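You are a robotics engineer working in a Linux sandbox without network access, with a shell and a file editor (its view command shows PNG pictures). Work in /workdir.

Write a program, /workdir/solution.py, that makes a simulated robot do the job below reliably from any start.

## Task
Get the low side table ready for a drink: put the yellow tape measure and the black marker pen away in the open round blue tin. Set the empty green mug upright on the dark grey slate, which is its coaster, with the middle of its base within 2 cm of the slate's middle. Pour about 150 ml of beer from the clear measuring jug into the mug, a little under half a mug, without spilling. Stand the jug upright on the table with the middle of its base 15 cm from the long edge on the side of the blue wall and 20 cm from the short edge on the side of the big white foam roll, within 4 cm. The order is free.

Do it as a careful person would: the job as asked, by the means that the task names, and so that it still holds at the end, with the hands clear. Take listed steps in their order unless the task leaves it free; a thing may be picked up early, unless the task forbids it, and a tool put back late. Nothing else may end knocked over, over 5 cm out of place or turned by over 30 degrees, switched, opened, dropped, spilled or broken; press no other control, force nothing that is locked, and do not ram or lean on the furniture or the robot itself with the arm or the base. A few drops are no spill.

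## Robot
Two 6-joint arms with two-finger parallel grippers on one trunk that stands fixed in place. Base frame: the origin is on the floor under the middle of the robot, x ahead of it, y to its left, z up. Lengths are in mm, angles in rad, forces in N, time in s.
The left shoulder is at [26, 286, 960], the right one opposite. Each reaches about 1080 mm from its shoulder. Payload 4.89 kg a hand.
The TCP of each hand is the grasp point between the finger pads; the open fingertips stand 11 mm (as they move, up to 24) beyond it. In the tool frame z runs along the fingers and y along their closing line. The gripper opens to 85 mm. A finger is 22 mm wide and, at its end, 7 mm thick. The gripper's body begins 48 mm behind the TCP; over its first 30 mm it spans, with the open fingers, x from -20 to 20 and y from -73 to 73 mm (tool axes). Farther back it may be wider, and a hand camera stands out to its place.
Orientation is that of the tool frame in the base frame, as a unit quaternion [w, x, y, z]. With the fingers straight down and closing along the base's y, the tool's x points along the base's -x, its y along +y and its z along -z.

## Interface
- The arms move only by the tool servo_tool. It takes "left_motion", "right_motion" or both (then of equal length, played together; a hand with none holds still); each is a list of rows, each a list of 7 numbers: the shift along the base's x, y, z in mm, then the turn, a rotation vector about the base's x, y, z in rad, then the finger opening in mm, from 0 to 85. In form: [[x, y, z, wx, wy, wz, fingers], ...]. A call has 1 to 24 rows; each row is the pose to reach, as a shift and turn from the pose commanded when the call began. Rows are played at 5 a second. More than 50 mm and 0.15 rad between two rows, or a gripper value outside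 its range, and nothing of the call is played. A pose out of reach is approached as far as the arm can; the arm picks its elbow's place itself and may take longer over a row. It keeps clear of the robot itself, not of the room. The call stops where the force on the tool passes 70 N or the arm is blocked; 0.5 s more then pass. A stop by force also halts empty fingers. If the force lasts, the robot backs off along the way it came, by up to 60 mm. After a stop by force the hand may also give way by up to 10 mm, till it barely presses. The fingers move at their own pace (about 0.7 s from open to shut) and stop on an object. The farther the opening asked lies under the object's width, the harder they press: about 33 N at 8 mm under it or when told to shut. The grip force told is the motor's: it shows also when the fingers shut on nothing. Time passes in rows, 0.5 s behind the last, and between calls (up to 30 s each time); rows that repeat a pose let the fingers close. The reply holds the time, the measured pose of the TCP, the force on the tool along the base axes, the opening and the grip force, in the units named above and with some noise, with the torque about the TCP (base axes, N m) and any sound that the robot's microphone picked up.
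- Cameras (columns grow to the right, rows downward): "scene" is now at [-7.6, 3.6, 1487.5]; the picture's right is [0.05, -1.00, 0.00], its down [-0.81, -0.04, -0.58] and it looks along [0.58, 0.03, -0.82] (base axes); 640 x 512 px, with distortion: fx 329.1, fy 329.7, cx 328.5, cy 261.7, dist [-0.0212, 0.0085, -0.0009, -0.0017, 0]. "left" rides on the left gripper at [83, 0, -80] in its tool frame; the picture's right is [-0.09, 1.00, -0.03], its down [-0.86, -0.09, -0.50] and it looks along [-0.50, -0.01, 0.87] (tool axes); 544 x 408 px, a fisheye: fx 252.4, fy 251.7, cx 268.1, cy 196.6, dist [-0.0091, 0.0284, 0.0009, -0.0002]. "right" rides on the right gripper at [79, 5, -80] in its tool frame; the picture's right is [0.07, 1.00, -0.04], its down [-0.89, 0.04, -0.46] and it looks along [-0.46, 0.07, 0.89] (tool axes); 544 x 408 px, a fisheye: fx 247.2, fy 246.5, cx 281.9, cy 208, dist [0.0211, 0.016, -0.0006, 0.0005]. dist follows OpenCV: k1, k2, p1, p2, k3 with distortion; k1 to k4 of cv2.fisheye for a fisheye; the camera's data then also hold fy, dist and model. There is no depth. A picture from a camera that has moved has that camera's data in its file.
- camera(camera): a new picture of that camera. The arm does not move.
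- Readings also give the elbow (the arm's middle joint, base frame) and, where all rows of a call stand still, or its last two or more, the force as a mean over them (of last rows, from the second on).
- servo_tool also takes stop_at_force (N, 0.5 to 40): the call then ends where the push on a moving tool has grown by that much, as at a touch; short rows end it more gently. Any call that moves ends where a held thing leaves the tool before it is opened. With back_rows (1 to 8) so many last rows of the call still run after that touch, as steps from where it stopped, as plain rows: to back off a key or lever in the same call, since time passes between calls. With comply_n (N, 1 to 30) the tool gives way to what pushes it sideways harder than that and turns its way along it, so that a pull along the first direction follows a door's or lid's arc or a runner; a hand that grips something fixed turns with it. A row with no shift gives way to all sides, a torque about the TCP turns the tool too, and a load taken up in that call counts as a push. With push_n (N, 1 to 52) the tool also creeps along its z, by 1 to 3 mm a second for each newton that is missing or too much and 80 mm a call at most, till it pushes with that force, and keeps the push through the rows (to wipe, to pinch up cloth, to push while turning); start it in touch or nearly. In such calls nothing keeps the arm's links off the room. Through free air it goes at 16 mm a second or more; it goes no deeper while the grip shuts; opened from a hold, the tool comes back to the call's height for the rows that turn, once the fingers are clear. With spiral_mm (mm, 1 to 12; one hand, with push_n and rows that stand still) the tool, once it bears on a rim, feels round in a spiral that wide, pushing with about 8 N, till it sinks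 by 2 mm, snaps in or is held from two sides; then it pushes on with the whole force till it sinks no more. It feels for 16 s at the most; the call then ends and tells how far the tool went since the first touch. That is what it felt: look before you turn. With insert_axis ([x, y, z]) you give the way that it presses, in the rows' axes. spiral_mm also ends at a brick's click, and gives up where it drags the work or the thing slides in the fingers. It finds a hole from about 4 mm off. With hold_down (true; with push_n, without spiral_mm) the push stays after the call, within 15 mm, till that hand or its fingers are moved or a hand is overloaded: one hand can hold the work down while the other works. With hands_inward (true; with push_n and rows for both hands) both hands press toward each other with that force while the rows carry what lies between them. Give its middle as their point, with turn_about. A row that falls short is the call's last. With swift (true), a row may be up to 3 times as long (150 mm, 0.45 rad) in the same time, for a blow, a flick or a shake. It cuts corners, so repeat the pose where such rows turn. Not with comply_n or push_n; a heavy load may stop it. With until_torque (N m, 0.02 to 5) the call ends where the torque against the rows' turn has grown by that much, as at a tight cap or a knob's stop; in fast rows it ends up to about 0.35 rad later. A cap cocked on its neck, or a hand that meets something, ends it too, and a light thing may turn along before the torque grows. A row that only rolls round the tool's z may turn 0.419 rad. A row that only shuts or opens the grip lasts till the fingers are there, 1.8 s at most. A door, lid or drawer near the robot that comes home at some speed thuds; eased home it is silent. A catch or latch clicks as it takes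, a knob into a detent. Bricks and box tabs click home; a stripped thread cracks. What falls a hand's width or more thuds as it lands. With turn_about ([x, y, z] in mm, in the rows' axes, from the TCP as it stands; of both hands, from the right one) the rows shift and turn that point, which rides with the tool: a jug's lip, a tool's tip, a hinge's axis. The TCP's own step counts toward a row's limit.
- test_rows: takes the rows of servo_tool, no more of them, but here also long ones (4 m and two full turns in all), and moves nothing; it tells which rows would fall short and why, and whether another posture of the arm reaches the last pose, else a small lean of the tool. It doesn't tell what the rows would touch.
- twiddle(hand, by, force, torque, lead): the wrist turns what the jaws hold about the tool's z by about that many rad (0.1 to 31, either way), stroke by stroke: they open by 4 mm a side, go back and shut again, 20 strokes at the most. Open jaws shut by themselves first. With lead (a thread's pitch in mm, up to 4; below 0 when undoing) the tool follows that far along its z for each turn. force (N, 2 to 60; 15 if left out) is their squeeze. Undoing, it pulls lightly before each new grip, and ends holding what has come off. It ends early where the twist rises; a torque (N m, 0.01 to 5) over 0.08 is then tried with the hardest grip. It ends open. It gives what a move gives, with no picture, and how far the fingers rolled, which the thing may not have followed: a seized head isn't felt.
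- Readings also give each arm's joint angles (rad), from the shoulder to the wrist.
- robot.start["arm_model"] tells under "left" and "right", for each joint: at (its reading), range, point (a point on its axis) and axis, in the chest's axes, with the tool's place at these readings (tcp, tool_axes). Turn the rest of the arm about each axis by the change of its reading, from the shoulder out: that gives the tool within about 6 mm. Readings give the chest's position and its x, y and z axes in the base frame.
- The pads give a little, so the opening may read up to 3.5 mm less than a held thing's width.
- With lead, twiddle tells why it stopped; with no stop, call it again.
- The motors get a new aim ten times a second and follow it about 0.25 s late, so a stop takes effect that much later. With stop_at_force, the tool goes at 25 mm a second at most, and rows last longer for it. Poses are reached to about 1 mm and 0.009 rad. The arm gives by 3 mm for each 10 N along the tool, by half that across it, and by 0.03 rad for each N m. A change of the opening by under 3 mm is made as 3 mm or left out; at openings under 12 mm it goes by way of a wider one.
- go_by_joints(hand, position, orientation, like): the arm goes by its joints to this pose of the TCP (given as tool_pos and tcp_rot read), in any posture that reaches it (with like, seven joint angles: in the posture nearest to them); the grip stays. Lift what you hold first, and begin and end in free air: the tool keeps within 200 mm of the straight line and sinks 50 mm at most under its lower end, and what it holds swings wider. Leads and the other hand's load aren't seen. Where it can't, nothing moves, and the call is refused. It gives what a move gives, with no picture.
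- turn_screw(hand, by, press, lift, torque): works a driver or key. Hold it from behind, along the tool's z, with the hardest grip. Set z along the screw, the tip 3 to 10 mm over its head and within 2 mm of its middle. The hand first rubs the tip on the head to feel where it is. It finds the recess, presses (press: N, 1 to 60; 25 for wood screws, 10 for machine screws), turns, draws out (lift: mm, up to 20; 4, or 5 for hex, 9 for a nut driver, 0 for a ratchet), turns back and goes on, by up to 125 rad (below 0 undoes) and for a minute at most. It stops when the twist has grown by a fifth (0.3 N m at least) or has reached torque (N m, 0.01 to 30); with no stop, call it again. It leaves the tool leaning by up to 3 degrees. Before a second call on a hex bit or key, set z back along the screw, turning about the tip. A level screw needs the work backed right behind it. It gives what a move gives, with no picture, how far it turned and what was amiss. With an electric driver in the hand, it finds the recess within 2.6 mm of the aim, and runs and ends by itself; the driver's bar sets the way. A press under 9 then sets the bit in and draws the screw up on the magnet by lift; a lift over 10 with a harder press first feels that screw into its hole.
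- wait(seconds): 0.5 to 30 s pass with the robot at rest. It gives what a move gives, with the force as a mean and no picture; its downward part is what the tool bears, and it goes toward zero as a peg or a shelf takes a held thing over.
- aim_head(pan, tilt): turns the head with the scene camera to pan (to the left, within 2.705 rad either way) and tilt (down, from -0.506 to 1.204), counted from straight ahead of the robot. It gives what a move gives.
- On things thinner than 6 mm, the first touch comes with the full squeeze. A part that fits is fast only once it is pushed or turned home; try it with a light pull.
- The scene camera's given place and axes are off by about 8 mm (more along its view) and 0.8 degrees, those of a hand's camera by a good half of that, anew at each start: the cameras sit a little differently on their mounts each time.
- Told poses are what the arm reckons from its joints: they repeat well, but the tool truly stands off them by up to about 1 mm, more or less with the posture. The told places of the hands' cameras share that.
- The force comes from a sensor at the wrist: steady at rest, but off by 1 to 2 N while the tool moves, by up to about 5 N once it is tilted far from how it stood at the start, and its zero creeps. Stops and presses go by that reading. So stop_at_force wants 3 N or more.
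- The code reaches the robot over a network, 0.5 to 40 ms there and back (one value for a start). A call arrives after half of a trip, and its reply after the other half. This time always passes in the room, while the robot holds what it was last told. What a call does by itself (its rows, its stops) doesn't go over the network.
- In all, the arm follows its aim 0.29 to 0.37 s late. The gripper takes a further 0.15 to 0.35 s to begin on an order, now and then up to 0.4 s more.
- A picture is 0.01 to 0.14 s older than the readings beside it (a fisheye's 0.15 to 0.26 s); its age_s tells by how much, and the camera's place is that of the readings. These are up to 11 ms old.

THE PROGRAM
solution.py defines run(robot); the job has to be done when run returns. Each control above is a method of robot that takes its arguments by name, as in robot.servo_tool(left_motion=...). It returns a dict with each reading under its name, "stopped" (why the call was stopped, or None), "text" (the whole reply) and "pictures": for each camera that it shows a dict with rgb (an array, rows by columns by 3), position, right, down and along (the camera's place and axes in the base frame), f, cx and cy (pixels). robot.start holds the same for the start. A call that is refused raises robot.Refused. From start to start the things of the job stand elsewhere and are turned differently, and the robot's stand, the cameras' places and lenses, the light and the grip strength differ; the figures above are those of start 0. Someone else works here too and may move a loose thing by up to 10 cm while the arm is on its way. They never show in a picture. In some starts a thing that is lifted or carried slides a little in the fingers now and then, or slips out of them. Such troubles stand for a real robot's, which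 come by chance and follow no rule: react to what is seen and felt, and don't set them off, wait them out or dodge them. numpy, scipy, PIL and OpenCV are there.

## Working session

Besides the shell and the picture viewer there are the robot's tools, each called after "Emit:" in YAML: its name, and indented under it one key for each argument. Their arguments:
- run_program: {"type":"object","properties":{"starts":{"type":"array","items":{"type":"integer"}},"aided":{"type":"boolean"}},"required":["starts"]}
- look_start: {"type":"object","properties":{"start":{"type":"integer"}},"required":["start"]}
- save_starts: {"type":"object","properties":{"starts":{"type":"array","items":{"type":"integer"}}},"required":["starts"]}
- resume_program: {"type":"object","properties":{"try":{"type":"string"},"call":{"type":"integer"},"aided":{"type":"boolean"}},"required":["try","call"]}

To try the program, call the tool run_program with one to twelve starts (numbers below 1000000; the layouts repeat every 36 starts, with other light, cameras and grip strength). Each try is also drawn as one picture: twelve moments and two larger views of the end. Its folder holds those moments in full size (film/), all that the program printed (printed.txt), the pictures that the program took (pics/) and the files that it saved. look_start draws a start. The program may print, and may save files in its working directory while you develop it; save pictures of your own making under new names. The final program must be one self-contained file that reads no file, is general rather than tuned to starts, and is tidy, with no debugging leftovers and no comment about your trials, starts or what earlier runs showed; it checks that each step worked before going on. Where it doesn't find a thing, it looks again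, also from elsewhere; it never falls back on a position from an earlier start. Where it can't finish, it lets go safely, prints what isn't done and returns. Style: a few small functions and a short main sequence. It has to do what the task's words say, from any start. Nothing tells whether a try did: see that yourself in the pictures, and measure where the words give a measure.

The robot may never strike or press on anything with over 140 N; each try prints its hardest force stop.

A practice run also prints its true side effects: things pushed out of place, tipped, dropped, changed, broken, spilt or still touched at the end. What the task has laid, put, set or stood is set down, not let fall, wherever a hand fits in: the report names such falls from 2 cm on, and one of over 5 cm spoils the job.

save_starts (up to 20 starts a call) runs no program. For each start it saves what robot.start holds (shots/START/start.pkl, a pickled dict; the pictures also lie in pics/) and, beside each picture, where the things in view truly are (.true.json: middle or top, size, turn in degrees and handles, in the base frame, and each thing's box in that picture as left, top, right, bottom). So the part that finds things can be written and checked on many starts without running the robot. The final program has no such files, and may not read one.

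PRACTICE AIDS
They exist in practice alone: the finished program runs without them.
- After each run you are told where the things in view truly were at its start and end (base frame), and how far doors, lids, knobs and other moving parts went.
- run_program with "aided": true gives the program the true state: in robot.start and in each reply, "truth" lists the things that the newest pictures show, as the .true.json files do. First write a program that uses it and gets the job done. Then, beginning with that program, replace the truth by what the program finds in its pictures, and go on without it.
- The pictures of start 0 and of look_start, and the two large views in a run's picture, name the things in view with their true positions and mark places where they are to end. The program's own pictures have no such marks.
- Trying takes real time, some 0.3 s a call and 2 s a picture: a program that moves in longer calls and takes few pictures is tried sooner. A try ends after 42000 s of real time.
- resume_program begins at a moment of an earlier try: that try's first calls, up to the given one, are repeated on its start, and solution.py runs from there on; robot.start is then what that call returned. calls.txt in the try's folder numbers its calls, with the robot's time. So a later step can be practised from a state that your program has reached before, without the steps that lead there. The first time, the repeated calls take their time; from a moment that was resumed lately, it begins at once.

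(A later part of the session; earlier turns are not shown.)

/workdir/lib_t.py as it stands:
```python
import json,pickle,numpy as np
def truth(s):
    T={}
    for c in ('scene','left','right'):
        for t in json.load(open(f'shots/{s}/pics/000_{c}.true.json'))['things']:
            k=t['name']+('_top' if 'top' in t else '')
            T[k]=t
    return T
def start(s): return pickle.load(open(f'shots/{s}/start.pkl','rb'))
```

View /workdir/m.png

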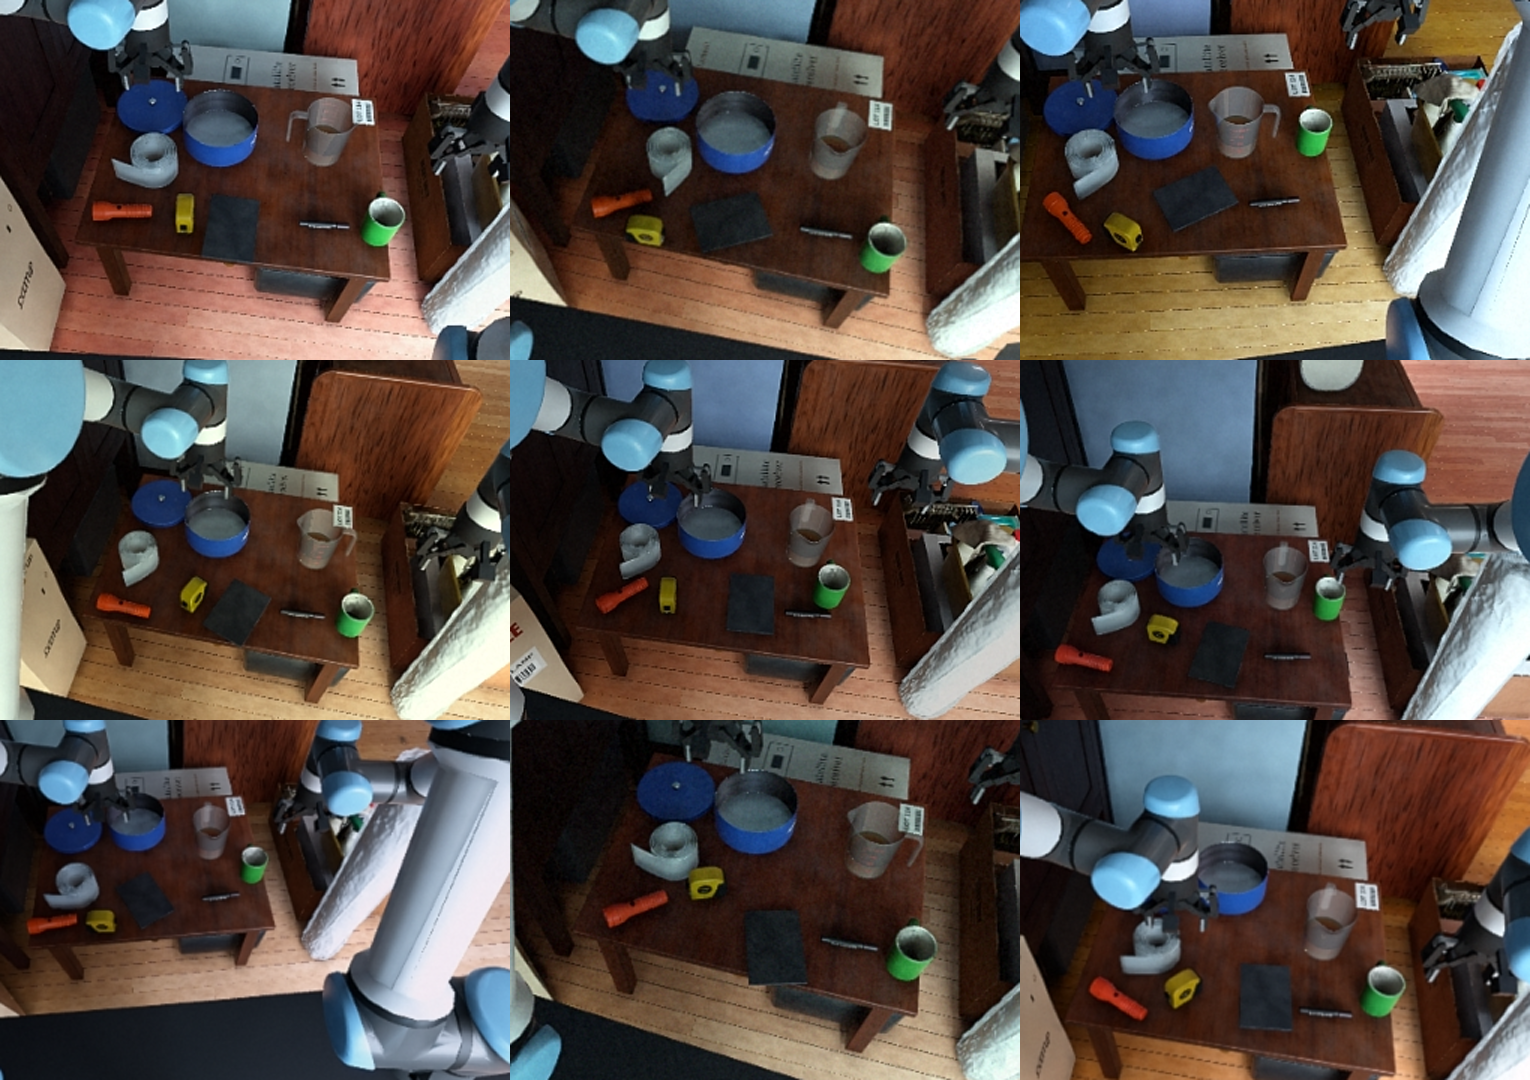

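```bash
cd /workdir && python3 -c "
import cv2,numpy as np,json
def crop(s,c,n,k=300):
    im=cv2.imread(f'shots/{s}/pics/000_{c}.png')
    t=[t for t in json.load(open(f'shots/{s}/pics/000_{c}.true.json'))['things'] if t['name']==n and 'box' in t]
    if not t: return np.zeros((k,k,3),np.uint8)
    b=t[0]['box']; cx,cy=(b[0]+b[2])/2,(b[1]+b[3])/2; r=max(b[2]-b[0],b[3]-b[1])*0.6
    M=np.array([[k/2/r,0,k/2-cx*k/2/r],[0,k/2/r,k/2-cy*k/2/r]])
    return cv2.warpAffine(im,M,(k,k),flags=cv2.INTER_CUBIC)
rows=[np.hstack([crop(s,'right','measuring jug') for s in (0,1,2,3,12)]),np.hstack([crop(s,'left','measuring jug') for s in (0,1,2,4,12)]),np.hstack([crop(s,'right','mug') for s in (2,4,8)]+[crop(4,'left','mug'),crop(4,'right','marker pen')]),np.hstack([crop(s,'left','tape measure') for s in (0,5,12,16)]+[crop(4,'left','biscuit tin')])]
cv2.imwrite('m.png',np.vstack(rows))"
```

```text
(no output)
```

View /workdir/m.png

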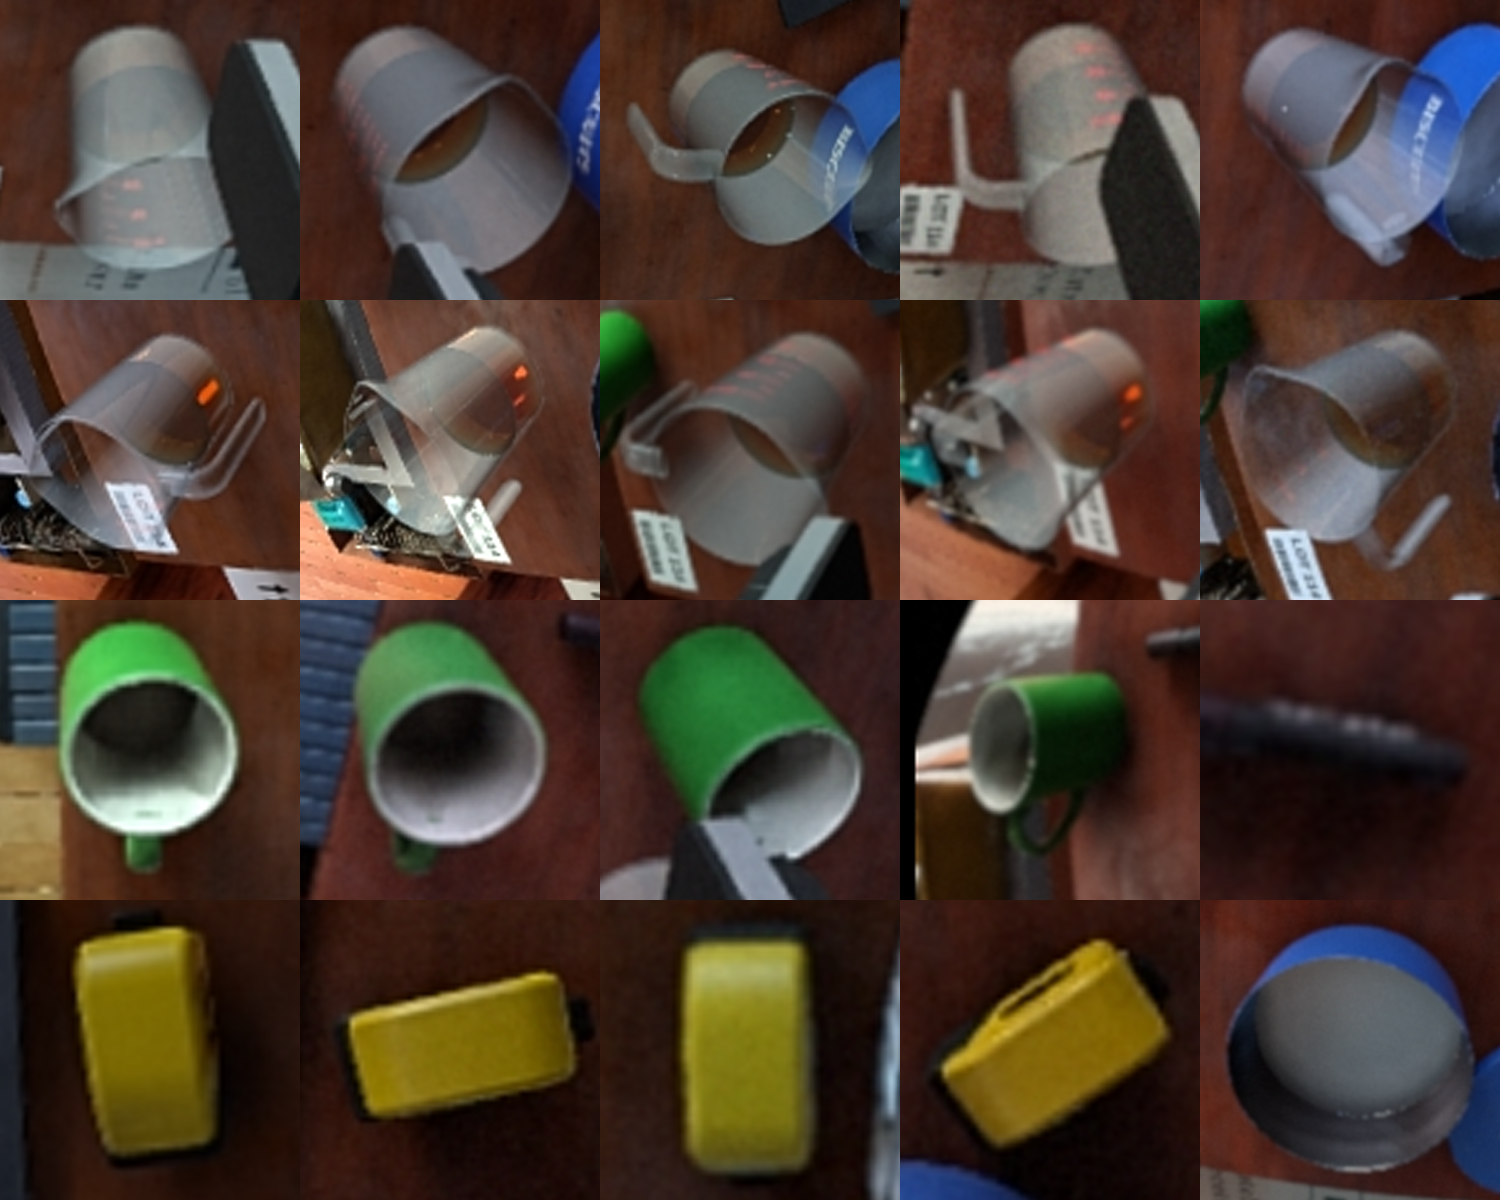

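```bash
cd /workdir && cat > base.py <<'E'
import numpy as np, cv2
from scipy.spatial.transform import Rotation as Rot
UP=np.array([0.,0,1])
def unit(a): return np.array([np.cos(a),np.sin(a),0.])
def turn(v): return Rot.from_rotvec(v).as_matrix()
def rotvec(R): return Rot.from_matrix(R).as_rotvec()
DOWN=np.diag([-1.,1,-1])
def down(yaw=0,pitch=0,roll=0):
    # pitch>0: fingers point forward (away from the camera side)
    return turn(UP*yaw)@turn([0,-pitch,0])@turn([roll,0,0])@DOWN
class View:
    def __init__(s,p):
        s.rgb=p.get('rgb'); s.pos=np.array(p['position'],float); s.R=np.array([p['right'],p['down'],p['along']],float)
        s.f=np.array([p['f'],p.get('fy',p['f'])]); s.c=np.array([p['cx'],p['cy']]); s.k=np.array(p['dist'],float); s.fish=p.get('model')=='fisheye'
    def px(s,P):
        q=(np.asarray(P,float)-s.pos)@s.R.T
        k=s.k
        if s.fish:
            r=np.hypot(q[...,0],q[...,1])+1e-9; t=np.arctan2(r,q[...,2]); t2=t*t
            u=q[...,:2]*(t*(1+t2*(k[0]+t2*(k[1]+t2*(k[2]+t2*k[3]))))/r)[...,None]
        else:
            z=np.maximum(q[...,2],1); x=q[...,0]/z; y=q[...,1]/z; r2=x*x+y*y; g=1+r2*(k[0]+r2*(k[1]+r2*k[4]))
            u=np.stack([x*g+2*k[2]*x*y+k[3]*(r2+2*x*x),y*g+k[2]*(r2+2*y*y)+2*k[3]*x*y],-1)
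        return u*s.f+s.c
    def ray(s,uv):
        uv=np.asarray(uv,float).reshape(-1,1,2); K=np.array([[s.f[0],0,s.c[0]],[0,s.f[1],s.c[1]],[0,0,1]])
        u=(cv2.fisheye.undistortPoints(uv,K,s.k[:4]) if s.fish else cv2.undistortPoints(uv,K,s.k))[:,0]
        d=np.c_[u,np.ones(len(u))]@s.R
        return d/np.linalg.norm(d,axis=1)[:,None]
    def hit(s,uv,z):
        d=s.ray(uv); return s.pos+d*((z-s.pos[2])/d[:,2])[:,None]
    def sample(s,P,img=None):
        u=s.px(P).astype(np.float32)
        return cv2.remap(s.rgb if img is None else img,u[...,0],u[...,1],cv2.INTER_LINEAR)
def quat2R(q): return Rot.from_quat([q[1],q[2],q[3],q[0]]).as_matrix()
class Kin:
    def __init__(s,start,hand):
        m=start['arm_model'][hand]; A=np.array(start['chest axes']); o=np.array(start['chest position'])
        j=[i for i,r in enumerate(m['range']) if r[1]>r[0]]; s.j=j
        s.at=np.array(m['at'])[j]; s.range=np.array(m['range'])[j]
        s.point=np.array(m['point'])[j]@A+o; s.axis=np.array(m['axis'])[j]@A
        s.tcp=np.array(m['tcp'])@A+o; s.R0=(np.array(m['tool_axes'])@A).T
    def fk(s,q):
        R=np.eye(3); t=np.zeros(3); pts=[]; axs=[]
        for p,a,T in zip(s.point,s.axis,turn(s.axis*(q-s.at)[:,None])):
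            pts.append(R@p+t); axs.append(R@a)
            t=t+R@(p-T@p); R=R@T
        return R@s.tcp+t,R@s.R0,np.array(pts),np.array(axs)
    def ik(s,p,R,q=None):
        q=(s.at if q is None else q).copy()
        for _ in range(60):
            p0,R0,pts,axs=s.fk(q)
            e=np.r_[(p-p0)/300,rotvec(R@R0.T)]
            if np.linalg.norm(e)<2e-3: return q
            J=np.r_[np.cross(axs,p0-pts).T/300,axs.T]
            d=J.T@np.linalg.solve(J@J.T+1e-3*np.eye(6),e)
            q=np.clip(q+d*min(1,0.4/np.abs(d).max()),s.range[:,0],s.range[:,1])
        return None
E
python3 -c "
from base import *; from lib_t import *
ims=[]
for s in (0,10,22):
    S=start(s); tb=truth(s)['low side table_top']; a=np.radians(tb['yaw'])
    g=np.mgrid[400:-400:-2,500:-500:-2]
    P=np.array(tb['top'])+g[0][...,None]*unit(a)+g[1][...,None]*unit(a+np.pi/2)
    row=[]
    for c in ('scene','left','right'):
        im=View(S['pictures'][c]).sample(P)[...,::-1].copy()
        im=(255*(im/255.)**0.7).astype(np.uint8)
        cv2.rectangle(im,(250-180,200-140),(250+180,200+140),(0,255,0),1); row.append(im)
    ims.append(np.hstack(row))
cv2.imwrite('m.png',np.vstack(ims))
for s in range(40):
    T=truth(s); tb=T['low side table_top']; a=np.radians(tb['yaw']); R=turn(UP*a).T
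    if 'packing foam roll' in T and 'dark cabinet left door' in T: print(s,(R@(np.array(T['packing foam roll']['centre'])-tb['top'])).round(),(R@(np.array(T['dark cabinet left door']['pivot'])-tb['top'])).round(),(R@(np.array(T['dark cabinet left door']['handles'][0])-tb['top'])).round())
"
```

```text
6 [-184. -660.  -12.] [-131.  530. -440.] [168. 506. 460.]
8 [-184. -661.   11.] [-132.  530. -440.] [167. 506. 460.]
12 [-181. -661.    1.] [-135.  530. -440.] [164. 507. 460.]
13 [-177. -663.   10.] [-138.  528. -440.] [161. 508. 460.]
25 [-180. -662.  -11.] [-135.  529. -440.] [165. 507. 460.]
26 [-179. -661.   15.] [-136.  530. -440.] [163. 508. 460.]
27 [-177. -663.   14.] [-137.  529. -440.] [162. 508. 460.]
28 [-185. -661.   16.] [-132.  530. -440.] [167. 506. 460.]
36 [-176. -663.   12.] [-139.  529. -440.] [160. 509. 460.]
38 [-174. -664.    6.] [-140.  528. -440.] [159. 509. 460.]
39 [-181. -662.  -13.] [-135.  529. -440.] [164. 507. 460.]
```

View /workdir/m.png

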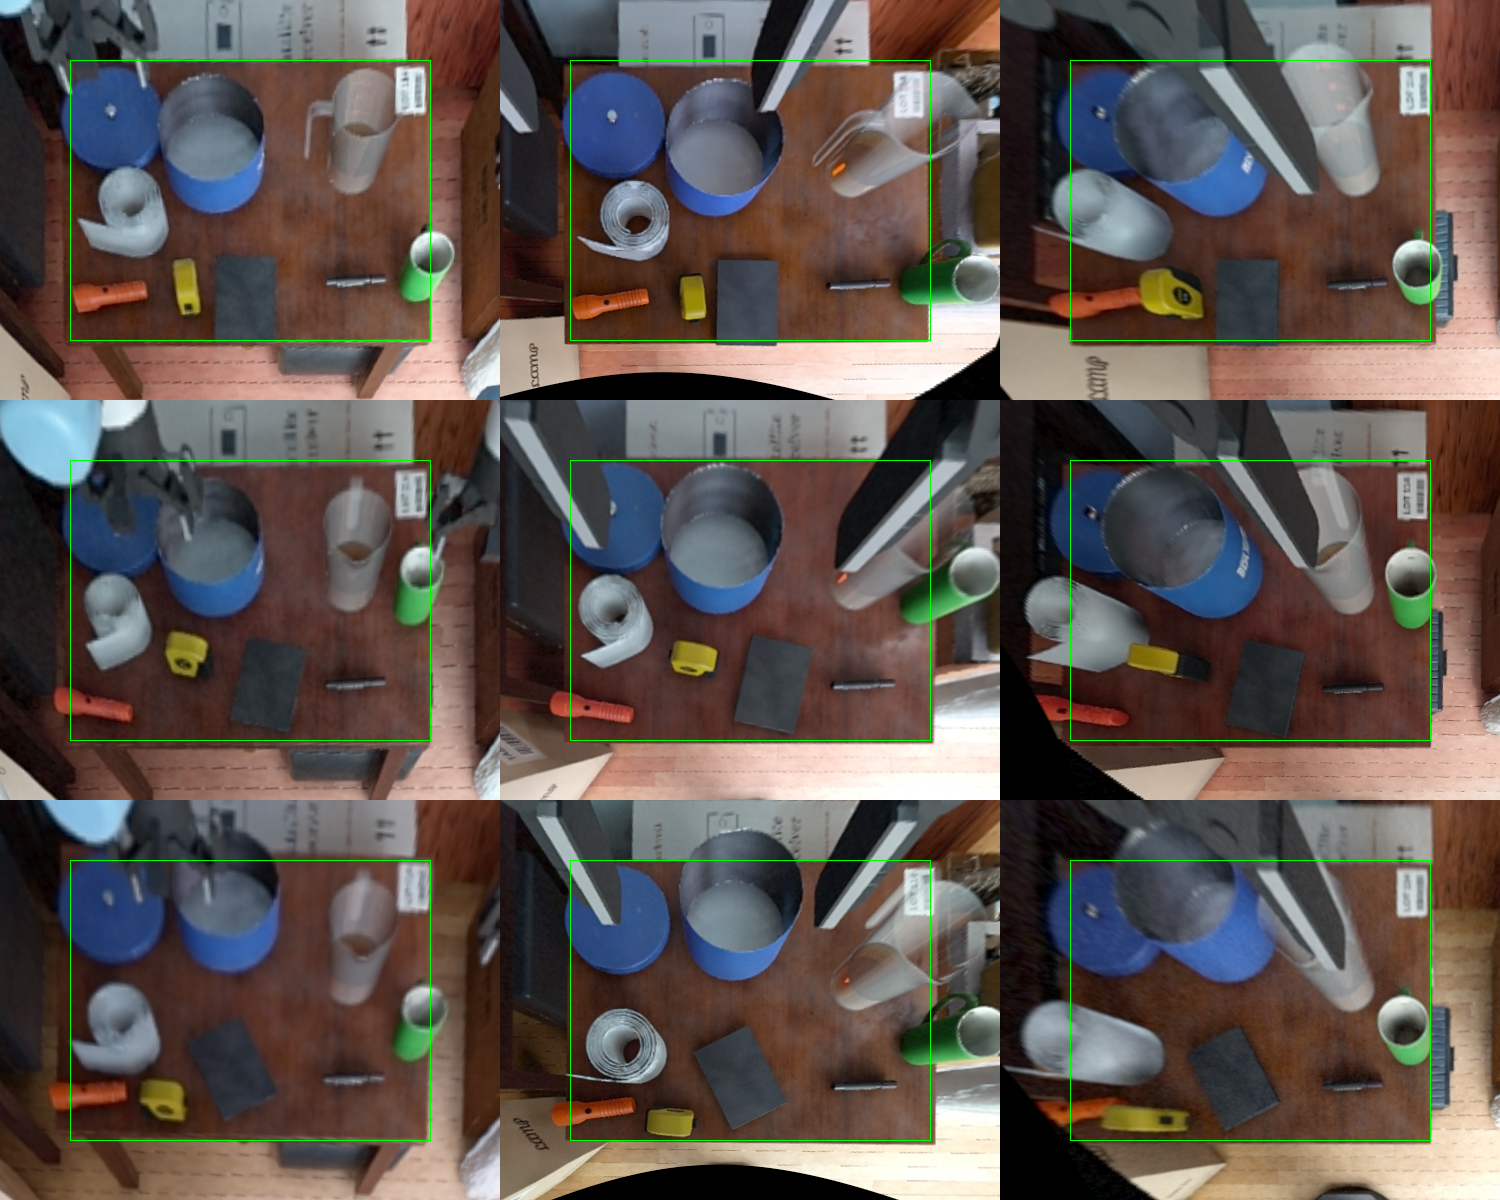

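```bash
cd /workdir && cat > arm.py <<'E'
class Arm:
    def __init__(s,robot,hand):
        s.robot=robot; s.hand=hand; s.read(robot.start); s.grip=85 if s.width>80 else (0 if s.r[hand+'_grasp_force']>5 else s.width)
    def read(s,r):
        h=s.hand; s.r=r
        s.pos=np.array(r[h+'_tool_pos']); s.R=quat2R(r[h+'_tcp_rot']); s.width=r[h+'_gripper_width']; s.force=np.array(r[h+'_force']); s.torque=np.array(r[h+'_wrist_torque'])
        return r
    def play(s,poses,**kw):
        for i in range(0,len(poses),24):
            rows=[[*map(float,p-s.pos),*map(float,rotvec(R@s.R.T)),float(s.grip)] for p,R in poses[i:i+24]]
            r=s.read(s.robot.servo_tool(**{s.hand+'_motion':rows},**kw))
            if r['stopped']: print('STOP',r['stopped']); return False
        return True
    def move(s,p,R=None,step=40,spin=0.13,**kw):
        p=np.array(p,float); R=s.R if R is None else R; w=rotvec(R@s.R.T)
        n=int(max(np.linalg.norm(p-s.pos)/step,np.linalg.norm(w)/spin))+1
        return s.play([(s.pos+(p-s.pos)*t,turn(w*t)@s.R) for t in np.arange(1,n+1)/n],**kw)
    def fingers(s,g,n=4):
        s.grip=g; s.read(s.robot.servo_tool(**{s.hand+'_motion':[[0,0,0,0,0,0,float(g)]]*n}))
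    def wait(s,t): return s.read(s.robot.wait(seconds=t))
    def look(s):
        r=s.robot.camera(camera=s.hand); s.truth={t['name']+('_top' if 'top' in t else ''):t for t in r.get('truth',[])} if isinstance(r.get('truth',[]),list) else r['truth']
        return View(r['pictures'][s.hand])
    def say(s,m=''): print(m,'t',s.r['time'],'p',s.pos,'w',s.width,'g',s.r[s.hand+'_grasp_force'],'F',s.force,'M',s.torque)
def tdict(r): return {t['name']+('_top' if 'top' in t else ''):t for t in r['truth']}
E
cat > e1.py <<'E'
def run(robot):
    print(type(robot.start['truth']), str(robot.start['truth'])[:300])
    T=tdict(robot.start); tb=T['low side table_top']; z=tb['top'][2]
    R=Arm(robot,'right'); L=Arm(robot,'left')
    for i in range(4): R.wait(0.5); R.say('w.5')
    for i in range(4): R.wait(2); R.say('w2')
    print(R.r['text'])
    for i in range(3): R.wait(20); R.say('w20')
    j=T['measuring jug']; c=np.array(j['centre'])-19*unit(np.radians(j['yaw'])); c[2]=z
    R.move(c+[60,0,260],down()); print(R.r['text'],R.r['pictures'].keys()); R.wait(1); R.say(); R.look()
    R.move(c+[20,0,200],down()); R.look()
    R.move(c+[-20,0,200],down(0,-0.3)); R.wait(1); R.say(); R.look()
    R.move(c+[-160,0,200],down(0,0.7)); R.wait(1); R.say(); R.look()
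    R.move(c+[-170,0,60],down(0,0.7)); R.wait(1); R.say(); R.look()
    R.move(c+[-130,0,35],down(0,0.45)); R.wait(1); R.say(); R.look()
    R.move(c+[-160,0,200],down(0,0.7)); R.wait(1); R.say()
    R.move(c+[60,0,260],down()); R.wait(1); R.say()
    p=np.array(T['marker pen']['centre'])+[70,30,0]; p[2]=z+200
    R.move(p); R.fingers(30); p[2]=z+40; R.move(p); R.say()
    p[2]=z; R.move(p,step=3,stop_at_force=4); R.say('touch 30'); print(R.r['text'],z)
    p[2]=z+40; R.move(p); R.say(); R.fingers(0); R.say();R.look()
    p[2]=z; R.move(p,step=3,stop_at_force=4); R.say('touch 0')
    p[2]=z+40; R.move(p); R.fingers(85); R.look()
    p[2]=z; R.move(p,step=3,stop_at_force=4); R.say('touch 85')
    p[2]=z+200; R.move(p); R.say()
    r=robot.test_rows(right_motion=[[100,0,0,0,0,0,85],[500,0,0,0,0,0,85]]); print({k:v for k,v in r.items()})
E
cat base.py arm.py e1.py > solution.py
```

```text
(no output)
```

Emit:
run_program:
  starts: [2]
  aided: true

```text
start 2: the program ran to its end; ended at 120 s after 46 calls; force stops 0; side effects: none; picture: runs/003_start2/film.png
truly, at the start (base frame, mm): tape measure middle [547.0, 100.0, 482.0], turned 52.0 degrees; biscuit tin middle [853.0, 8.0, 487.0], turned -5.0 degrees; marker pen middle [595.0, -248.0, 453.0], turned -5.0 degrees; mug middle [771.0, -379.0, 492.0], turned -5.0 degrees; slate top [631.0, -70.0, 454.0], turned 110.0 degrees; measuring jug middle [780.0, -207.0, 517.0], turned -97.0 degrees; low side table top [778.0, -56.0, 445.0], turned -5.0 degrees; tape measure lock middle [520.0, 64.0, 485.0], slid to 0.1 (shut 0.0, open 8.0); torch button middle [605.0, 226.0, 482.0], slid to -0.0 (shut 0.0, open 2.0); plastic strip coil middle [738.0, 167.0, 481.0], turned 2.0 degrees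; measuring tape middle [538.0, 89.0, 451.0], slid to -0.0 (shut 0.0, open 204.0); slate middle [631.0, -70.0, 449.0], turned 110.0 degrees; orange torch middle [600.0, 222.0, 465.0], turned 37.0 degrees; marker cap middle [593.0, -297.0, 454.0], turned -5.0 degrees
truly, at the end (base frame, mm): tape measure middle [547.0, 100.0, 482.0], turned 52.0 degrees; biscuit tin middle [853.0, 8.0, 487.0], turned -5.0 degrees; marker pen middle [595.0, -248.0, 453.0], turned -5.0 degrees; mug middle [771.0, -379.0, 492.0], turned -5.0 degrees; slate top [631.0, -70.0, 454.0], turned 110.0 degrees; measuring jug middle [780.0, -207.0, 517.0], turned -97.0 degrees; low side table top [778.0, -56.0, 445.0], turned -5.0 degrees; marker cap middle [593.0, -297.0, 454.0], turned -5.0 degrees; slate middle [631.0, -70.0, 449.0], turned 110.0 degrees; tape measure lock middle [520.0, 64.0, 485.0], slid to 0.1 (shut 0.0, open 8.0); measuring tape middle [538.0, 89.0, 451.0], slid to -0.0 (shut 0.0, open 204.0); torch button middle [605.0, 226.0, 482.0], slid to -0.0 (shut 0.0, open 2.0); lot sticker middle [969.0, -396.0, 445.0], turned -5.0 degrees; plastic strip coil middle [738.0, 167.0, 481.0], turned 2.0 degrees; orange torch middle [600.0, 222.0, 465.0], turned 37.0 degrees; tool case lid middle [727.0, -294.0, 217.0], turned to -0.0 degrees (shut 0.0, open 105.0)
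truly, parts that move: tape measure lock slides from 0 (shut) to 8 (open) mm: 0.1 at the start, 0.1 to 0.1 on the way, 0.1 at the end; torch button slides from 0 (shut) to 2 (open) mm: -0 at the start, -0 to -0 on the way, -0 at the end; measuring tape slides from 0 (shut) to 204 (open) mm: -0 at the start, -0 to -0 on the way, -0 at the end; tool case lid turns from 0 (shut) to 105 (open) degrees: -0 at the start, -0 to -0 on the way, -0 at the end
 F [ 0.   1.  -0.1] M [-0.15 -0.01 -0.01]
{'stopped': None, 'text': 'right hand would fall short: row 2 (row 2: joint 3 at its end (1 is at the shoulder); short by 202.0 mm and 0.0 rad; no clear posture reaches the last pose from here)', 'right hand would fall short': 'row 2 (row 2: joint 3 at its end (1 is at the shoulder); short by 202.0 mm and 0.0 rad; no clear posture reaches the last pose from here)', 'truth': [{'name': 'tape measure', 'centre': [547.0, 100.0, 482.0], 'size': [80.0, 38.0, 74.0], 'yaw': 52.0, 'tilt': 0, 'foot_top_z': [445.0, 519.0]}, {'name': 'biscuit tin', 'centre': [853.0, 8.0, 487.0], 'size': [196.0, 196.0, 85.0], 'yaw': -5.0, 'tilt': 0, 'foot_top_z': [445.0, 530.0]}, {'name': 'marker pen', 'centre': [595.0, -248.0, 453.0], 'size': [15.0, 15.0, 112.0], 'yaw': -5.0, 'tilt': 89, 'foot_top_z': [444.0, 463.0]}, {'name': 'mug', 'centre': [771.0, -379.0, 492.0], 'size': [116.0, 78.0, 95.0], 'yaw': -5.0, 'tilt': 0, 'foot_top_z': [445.0, 540.0], 'handles': [[824.0, -383.0, 500.0]]}, {'name': 'slate', 'top': [631.0, -70.0, 454.0], 'size': [156.0, 108.0], 'yaw': 110.0}, {'name': 'measuring jug', 'centre': [780.0, -207.0, 517.0], 'size': [173.0, 120.0, 145.0], 'yaw': -97.0, 'tilt': 0, 'foot_top_z': [445.0, 590.0], 'handles': [[770.0, -286.0, 525.0]]}, {'name': 'low side table', 'top': [778.0, -56.0, 445.0], 'size':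 [520.0, 680.0], 'yaw': -5.0}, {'name': 'marker cap', 'centre': [593.0, -297.0, 454.0], 'size': [17.0, 17.0, 28.0], 'yaw': -5.0, 'tilt': 89, 'foot_top_z': [443.0, 464.0]}, {'name': 'slate', 'centre': [631.0, -70.0, 449.0], 'size': [170.0, 120.0, 9.0], 'yaw': 110.0, 'tilt': 0, 'foot_top_z': [445.0, 454.0]}, {'name': 'tape measure lock', 'centre': [520.0, 64.0, 485.0], 'handles': [[517.0, 62.0, 485.0]], 'moves': 'slides', 'axis': [0.0, 0.0, -1.0], 'now': 0.1, 'shut_open': [0.0, 8.0]}, {'name': 'lot sticker', 'centre': [969.0, -396.0, 445.0], 'size': [90.0, 58.0, 0.0], 'yaw': -5.0, 'tilt': 0, 'foot_top_z': [445.0, 446.0]}, {'name': 'plastic strip coil', 'centre': [738.0, 167.0, 481.0], 'size': [154.0, 114.0, 73.0], 'yaw': 2.0, 'tilt': 0, 'foot_top_z': [445.0, 518.0]}, {'name': 'orange torch', 'centre': [600.0, 222.0, 465.0], 'size': [138.0, 44.0, 44.0], 'yaw': 37.0, 'tilt': 4, 'foot_top_z': [438.0, 492.0]}, {'name': 'tool case lid', 'centre': [727.0, -294.0, 217.0], 'handles': [[712.0, -477.0, 199.0]], 'moves': 'turns', 'axis': [-1.0, 0.08, 0.0], 'pivot': [741.0, -122.0, 193.0], 'now': -0.0, 'shut_open': [0.0, 105.0]}], 'pictures': {}}
```

```bash
cd /workdir; cut -c1-220 runs/003_start2/printed.txt | grep -v '^left_\|chest'; ls runs/003_start2 runs/003_start2/pics; tail -n 22 runs/003_start2/calls.txt | cut -c1-150
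cat > mont.py <<'E'
import cv2,numpy as np,sys,glob
def mont(ims,cols=3,out='m.png',scale=1):
    h=max(i.shape[0] for i in ims); w=max(i.shape[1] for i in ims)
    ims=[np.pad(i if i.ndim==3 else np.dstack([i]*3),((0,h-i.shape[0]),(0,w-i.shape[1]),(0,0))) for i in ims]
    while len(ims)%cols: ims.append(np.zeros_like(ims[0]))
    m=np.vstack([np.hstack(ims[i:i+cols]) for i in range(0,len(ims),cols)])
    if scale!=1: m=cv2.resize(m,None,fx=scale,fy=scale,interpolation=cv2.INTER_AREA if scale<1 else cv2.INTER_CUBIC)
    cv2.imwrite(out,m)
if __name__=='__main__':
    mont([cv2.imread(f) for f in sys.argv[3:]],int(sys.argv[1]),scale=float(sys.argv[2]))
E
python3 mont.py 3 1 runs/003_start2/pics/*right.png
```

```text
<class 'list'> [{'name': 'tape measure', 'centre': [547.0, 100.0, 482.0], 'size': [80.0, 38.0, 74.0], 'yaw': 52.0, 'tilt': 0, 'foot_top_z': [445.0, 519.0]}, {'name': 'biscuit tin', 'centre': [853.0, 8.0, 487.0], 'size': 
w.5 t 1.0 p [ 667.3 -412.2  865. ] w 85.1 g 0.0 F [-0.2  0.   0.1] M [ 0.   -0.03  0.  ]
w.5 t 2.0 p [ 667.3 -412.1  865. ] w 85.1 g 0.0 F [-0.3 -0.1  0. ] M [ 0.01 -0.05  0.  ]
w.5 t 3.1 p [ 667.3 -412.2  865. ] w 85.1 g 0.0 F [ 0.2  0.2 -0.2] M [-0.03  0.03  0.  ]
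w.5 t 4.1 p [ 667.3 -412.2  865. ] w 85.1 g 0.0 F [0.  0.1 0.1] M [-0.01 -0.01  0.  ]
w2 t 6.6 p [ 667.3 -412.2  865. ] w 85.1 g 0.0 F [-0.1  0.1  0.1] M [-0.02 -0.02  0.  ]
w2 t 9.1 p [ 667.3 -412.1  865. ] w 85.1 g 0.1 F [ 0.  -0.1  0.2] M [0.01 0.   0.  ]
w2 t 11.6 p [ 667.3 -412.1  865. ] w 85.1 g 0.0 F [ 0.1 -0.1  0. ] M [0.02 0.02 0.  ]
w2 t 14.1 p [ 667.3 -412.1  865. ] w 85.1 g 0.0 F [ 0.1 -0.1 -0.1] M [0.01 0.01 0.  ]
time: 14.1
right_tool_pos: [667.3, -412.1, 865.0]
right_tcp_rot: [0.0, 0.001, 1.0, 0.0]
right_force: [0.1, -0.1, -0.1]
right_mean force: [-0.01, 0.03, -0.01]
right_wrist_torque: [0.01, 0.01, 0.0]
right_gripper_width: 85.1
right_grasp_force: 0.0
right_joint angles: [-0.209, 0.438, 0.0, 1.784, 2.222, 1.571, -0.208]
right_elbow: [238.2, -450.9, 1344.9]
head pan, tilt: [-0.131, 0.925]
w20 t 34.6 p [ 667.3 -412.1  865. ] w 85.1 g 0.2 F [ 0.1 -0.3  0. ] M [0.05 0.01 0.  ]
w20 t 55.2 p [ 667.3 -412.1  865. ] w 85.1 g 0.1 F [0.  0.  0.3] M [0. 0. 0.]
w20 t 75.7 p [ 667.3 -412.1  865. ] w 85.1 g 0.1 F [0.1 0.1 0.1] M [-0.02  0.02  0.  ]
time: 78.2
right_tool_pos: [841.5, -187.4, 704.8]
right_tcp_rot: [-0.001, 0.001, 1.0, -0.001]
right_force: [-0.3, 0.2, 0.0]
right_wrist_torque: [-0.06, -0.05, 0.01]
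right_gripper_width: 85.1
right_grasp_force: 0.1
right_joint angles: [0.124, 1.082, 0.0, 1.061, 2.143, 1.573, 0.126]
right_elbow: [432.0, -366.0, 1160.0]
right joints allow a turn about the tool's z of: [2.793, -3.142]
head pan, tilt: [-0.131, 0.925] dict_keys([])
 t 79.8 p [ 841.5 -187.8  705. ] w 85.1 g 0.0 F [-0.4  0.2  0.3] M [-0.06 -0.07  0.01]
 t 83.5 p [ 762.9 -188.4  645.3] w 85.1 g 0.0 F [-0.6 -0.5  0.2] M [ 0.05 -0.11 -0.01]
 t 87.4 p [ 622.5 -188.2  644.7] w 85.1 g 0.0 F [ 1.1  1.9 -1.9] M [-0.16 -0.01 -0.19]
 t 90.4 p [ 611.8 -187.8  505.2] w 85.1 g 0.1 F [ 0.7  2.  -1.5] M [-0.16 -0.02 -0.21]
 t 93.0 p [ 653.1 -188.3  479.8] w 85.1 g 0.1 F [ 0.5  1.8 -0.6] M [-0.21  0.05 -0.12]
 t 96.1 p [ 621.7 -188.3  645.1] w 85.1 g 0.1 F [ 0.7  2.5 -1.6] M [-0.23 -0.03 -0.26]
 t 99.4 p [ 842.7 -188.3  705.2] w 85.1 g 0.1 F [ 0.1  0.3 -0.4] M [-0.05  0.03  0.01]
 t 104.7 p [ 664.7 -218.3  485. ] w 29.6 g 0.0 F [ 0.5 -0.2  0.1] M [0.02 0.07 0.  ]
STOP stopped in row 8 (right hand): the force on the tool changed by as much as was asked; the commanded pose now lies on the row's line, as far along as the tool got
touch 30 t 106.8 p [ 664.9 -218.   468.7] w 29.6 g 0.0 F [-0.1 -0.2  0.9] M [ 0.01 -0.01  0.  ]
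time: 106.8
right_tool_pos: [664.9, -218.0, 468.7]
right_tcp_rot: [0.0, 0.001, 1.0, 0.001]
right_force: [-0.1, -0.2, 0.9]
right_wrist_torque: [0.01, -0.01, 0.0]
right_gripper_width: 29.6
right_grasp_force: 0.0
right_joint angles: [0.11, 1.272, 0.0, 1.566, 2.838, 1.569, 0.112]
right_elbow: [463.0, -369.1, 1084.9]
right joints allow a turn about the tool's z of: [2.793, -3.142]
head pan, tilt: [-0.131, 0.925]
stopped in row 8 (right hand): the force on the tool changed by as much as was asked; the commanded pose now lies on the row's line, as far along as the tool got 445.0
 t 107.6 p [ 664.5 -218.3  484.5] w 29.6 g 0.1 F [ 0.4 -0.2 -0.3] M [0.02 0.05 0.  ]
 t 109.6 p [ 664.6 -218.3  484.6] w 0.0 g 32.5 F [0.1 0.  0.2] M [0.   0.01 0.01]
STOP stopped in row 8 (right hand): the force on the tool changed by as much as was asked; the commanded pose now lies on the row's line, as far along as the tool got
touch 0 t 111.7 p [ 664.5 -218.2  469.2] w 0.0 g 33.1 F [0.  0.1 0.1] M [-0.02  0.    0.01]
STOP stopped in row 13 (right hand): the force on the tool changed by as much as was asked; the commanded pose now lies on the row's line, as far along as the tool got
touch 85 t 118.0 p [ 665.8 -218.1  456.2] w 85.1 g 0.4 F [0.2 0.5 0.6] M [-0.1   0.    0.01]
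 t 119.7 p [ 663.9 -217.6  644.3] w 84.7 g 0.1 F [ 0.   1.  -0.1] M [-0.15 -0.01 -0.01]
{'stopped': None, 'text': 'right hand would fall short: row 2 (row 2: joint 3 at its end (1 is at the shoulder); short by 202.0 mm and 0.0 rad; no clear posture reaches the last pose from here)', 'right hand would fall s
runs/003_start2:
calls.txt
film
film.png
pics
printed.txt
solution.py

runs/003_start2/pics:
000_left.json
000_left.png
000_right.json
000_right.png
000_scene.json
000_scene.png
019_right.json
019_right.png
022_right.json
022_right.png
025_right.json
025_right.png
029_right.json
029_right.png
032_right.json
032_right.png
036_right.json
036_right.png
050_right.json
050_right.png
054_right.json
054_right.png
25 90.4 s camera
26 91.4 s servo_tool
27 93.0 s wait
28 93.0 s camera
29 94.6 s servo_tool
30 96.1 s wait
31 97.9 s servo_tool
32 99.4 s wait
33 101.0 s servo_tool
34 103.2 s servo_tool
35 104.7 s servo_tool
36 106.8 s servo_tool
37 107.6 s servo_tool
38 109.6 s servo_tool
39 109.6 s camera
40 111.7 s servo_tool
41 112.5 s servo_tool
42 114.9 s servo_tool
43 114.9 s camera
44 118.0 s servo_tool
45 119.7 s servo_tool
46 119.7 s test_rows
```

View /workdir/m.png

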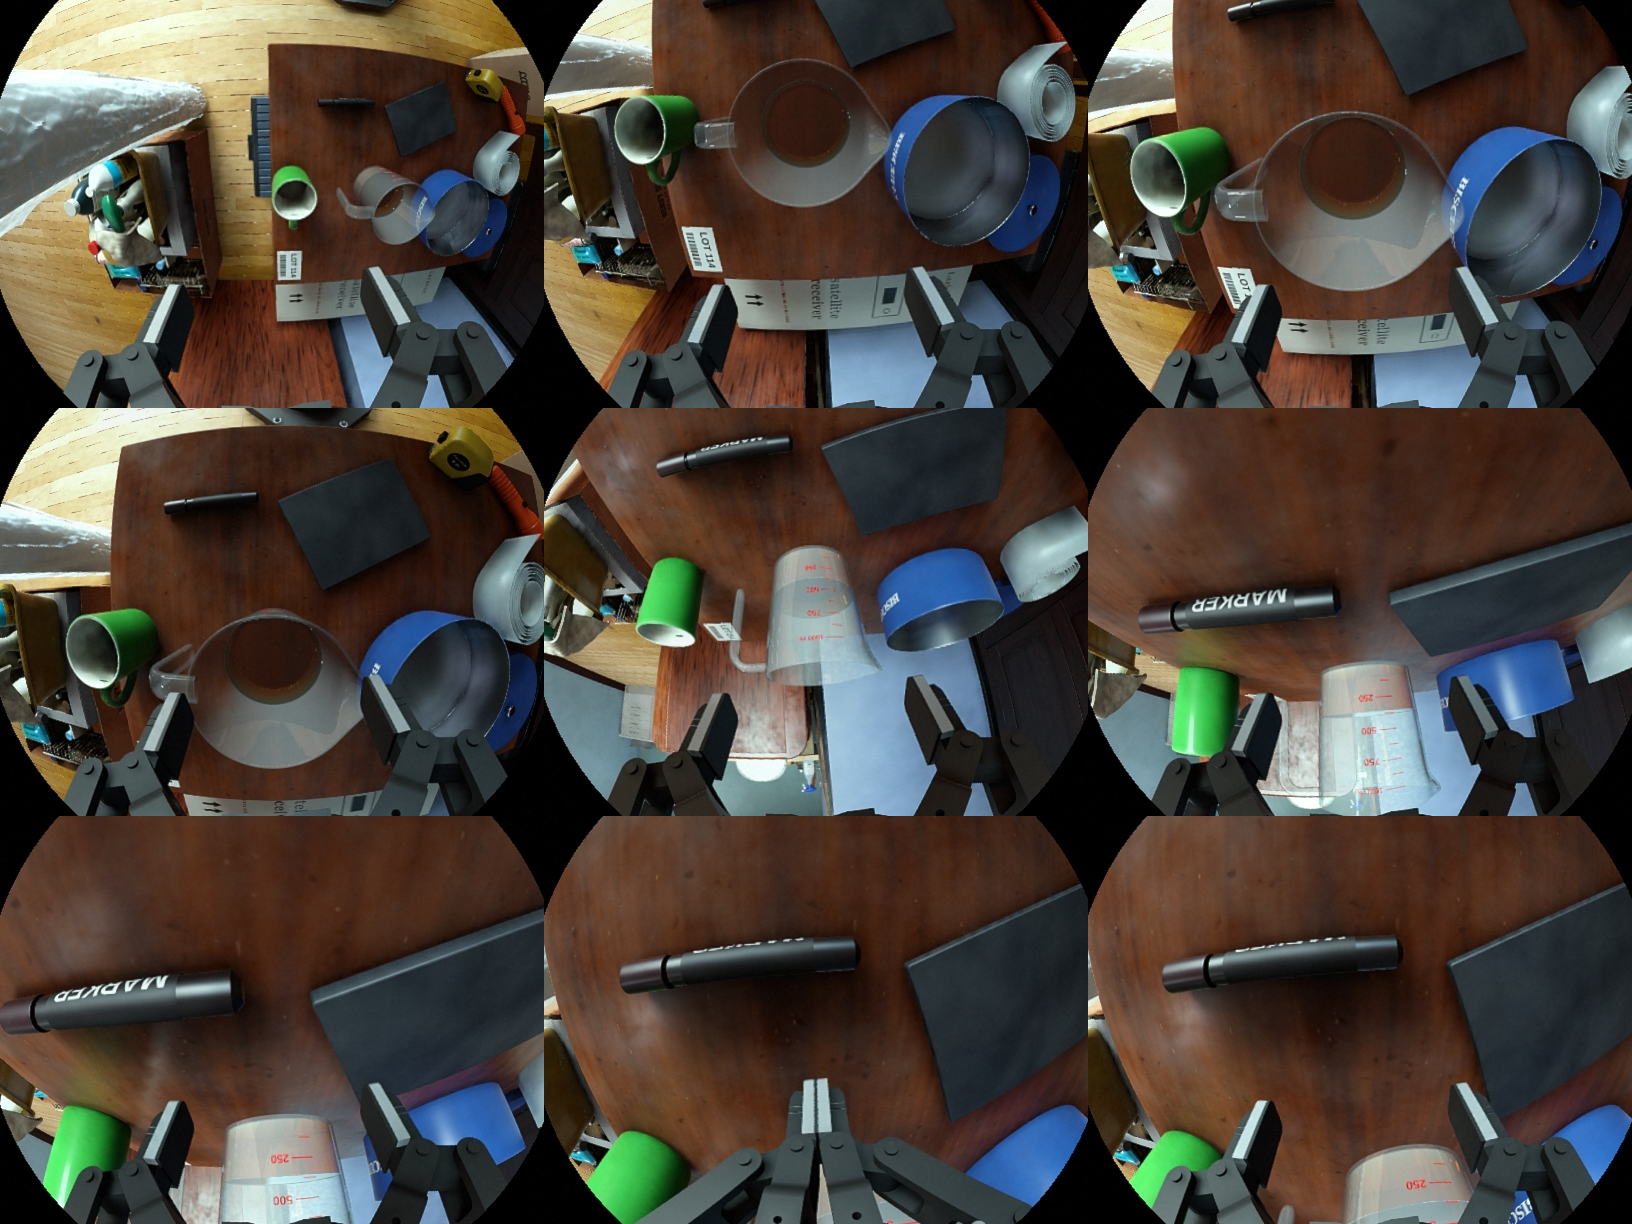

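```bash
cd /workdir && cat >> lib_t.py <<'E'
import cv2,glob
def pic(f):
    p=json.load(open(f[:-4]+'.json')); p['rgb']=cv2.imread(f)[...,::-1].copy(); return p
def grid(im,x0,y0,k,step=20):
    im=im.copy()
    for v in range(-400,400,step):
        x=int((v-x0)*k); y=int((y0-v)*k)
        for w in range(-400,400,10):
            cv2.circle(im,(x,int((y0-w)*k)),1,(0,255,0),-1); cv2.circle(im,(int((w-x0)*k),y),1,(0,255,0),-1)
        cv2.putText(im,str(v),(x-10,10),0,0.4,(0,255,255)); cv2.putText(im,str(v),(0,y+4),0,0.4,(0,255,255))
    return im
E
python3 -c "
from base import *; from lib_t import *; from mont import mont
a=np.radians(-97); c=np.array([780,-207,445.])-19*unit(a)
ims=[]
g=np.mgrid[170:-10:-0.25,-90:120:0.25]
ims.append(grid(View(pic('runs/003_start2/pics/029_right.png')).sample(c+g[0][...,None]*UP+g[1][...,None]*unit(a))[...,::-1],-90,170,4))
ims.append(grid(View(pic('runs/003_start2/pics/032_right.png')).sample(c+g[0][...,None]*UP+g[1][...,None]*unit(a))[...,::-1],-90,170,4))
g=np.mgrid[90:-90:-0.25,-90:120:0.25]
for n in ('019','022'):
    ims.append(grid(View(pic(f'runs/003_start2/pics/{n}_right.png')).sample(c+145*UP+g[0][...,None]*unit(a+np.pi/2)+g[1][...,None]*unit(a))[...,::-1],-90,90,4))
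mont(ims,2,scale=0.85)
"
```

```text
(no output)
```

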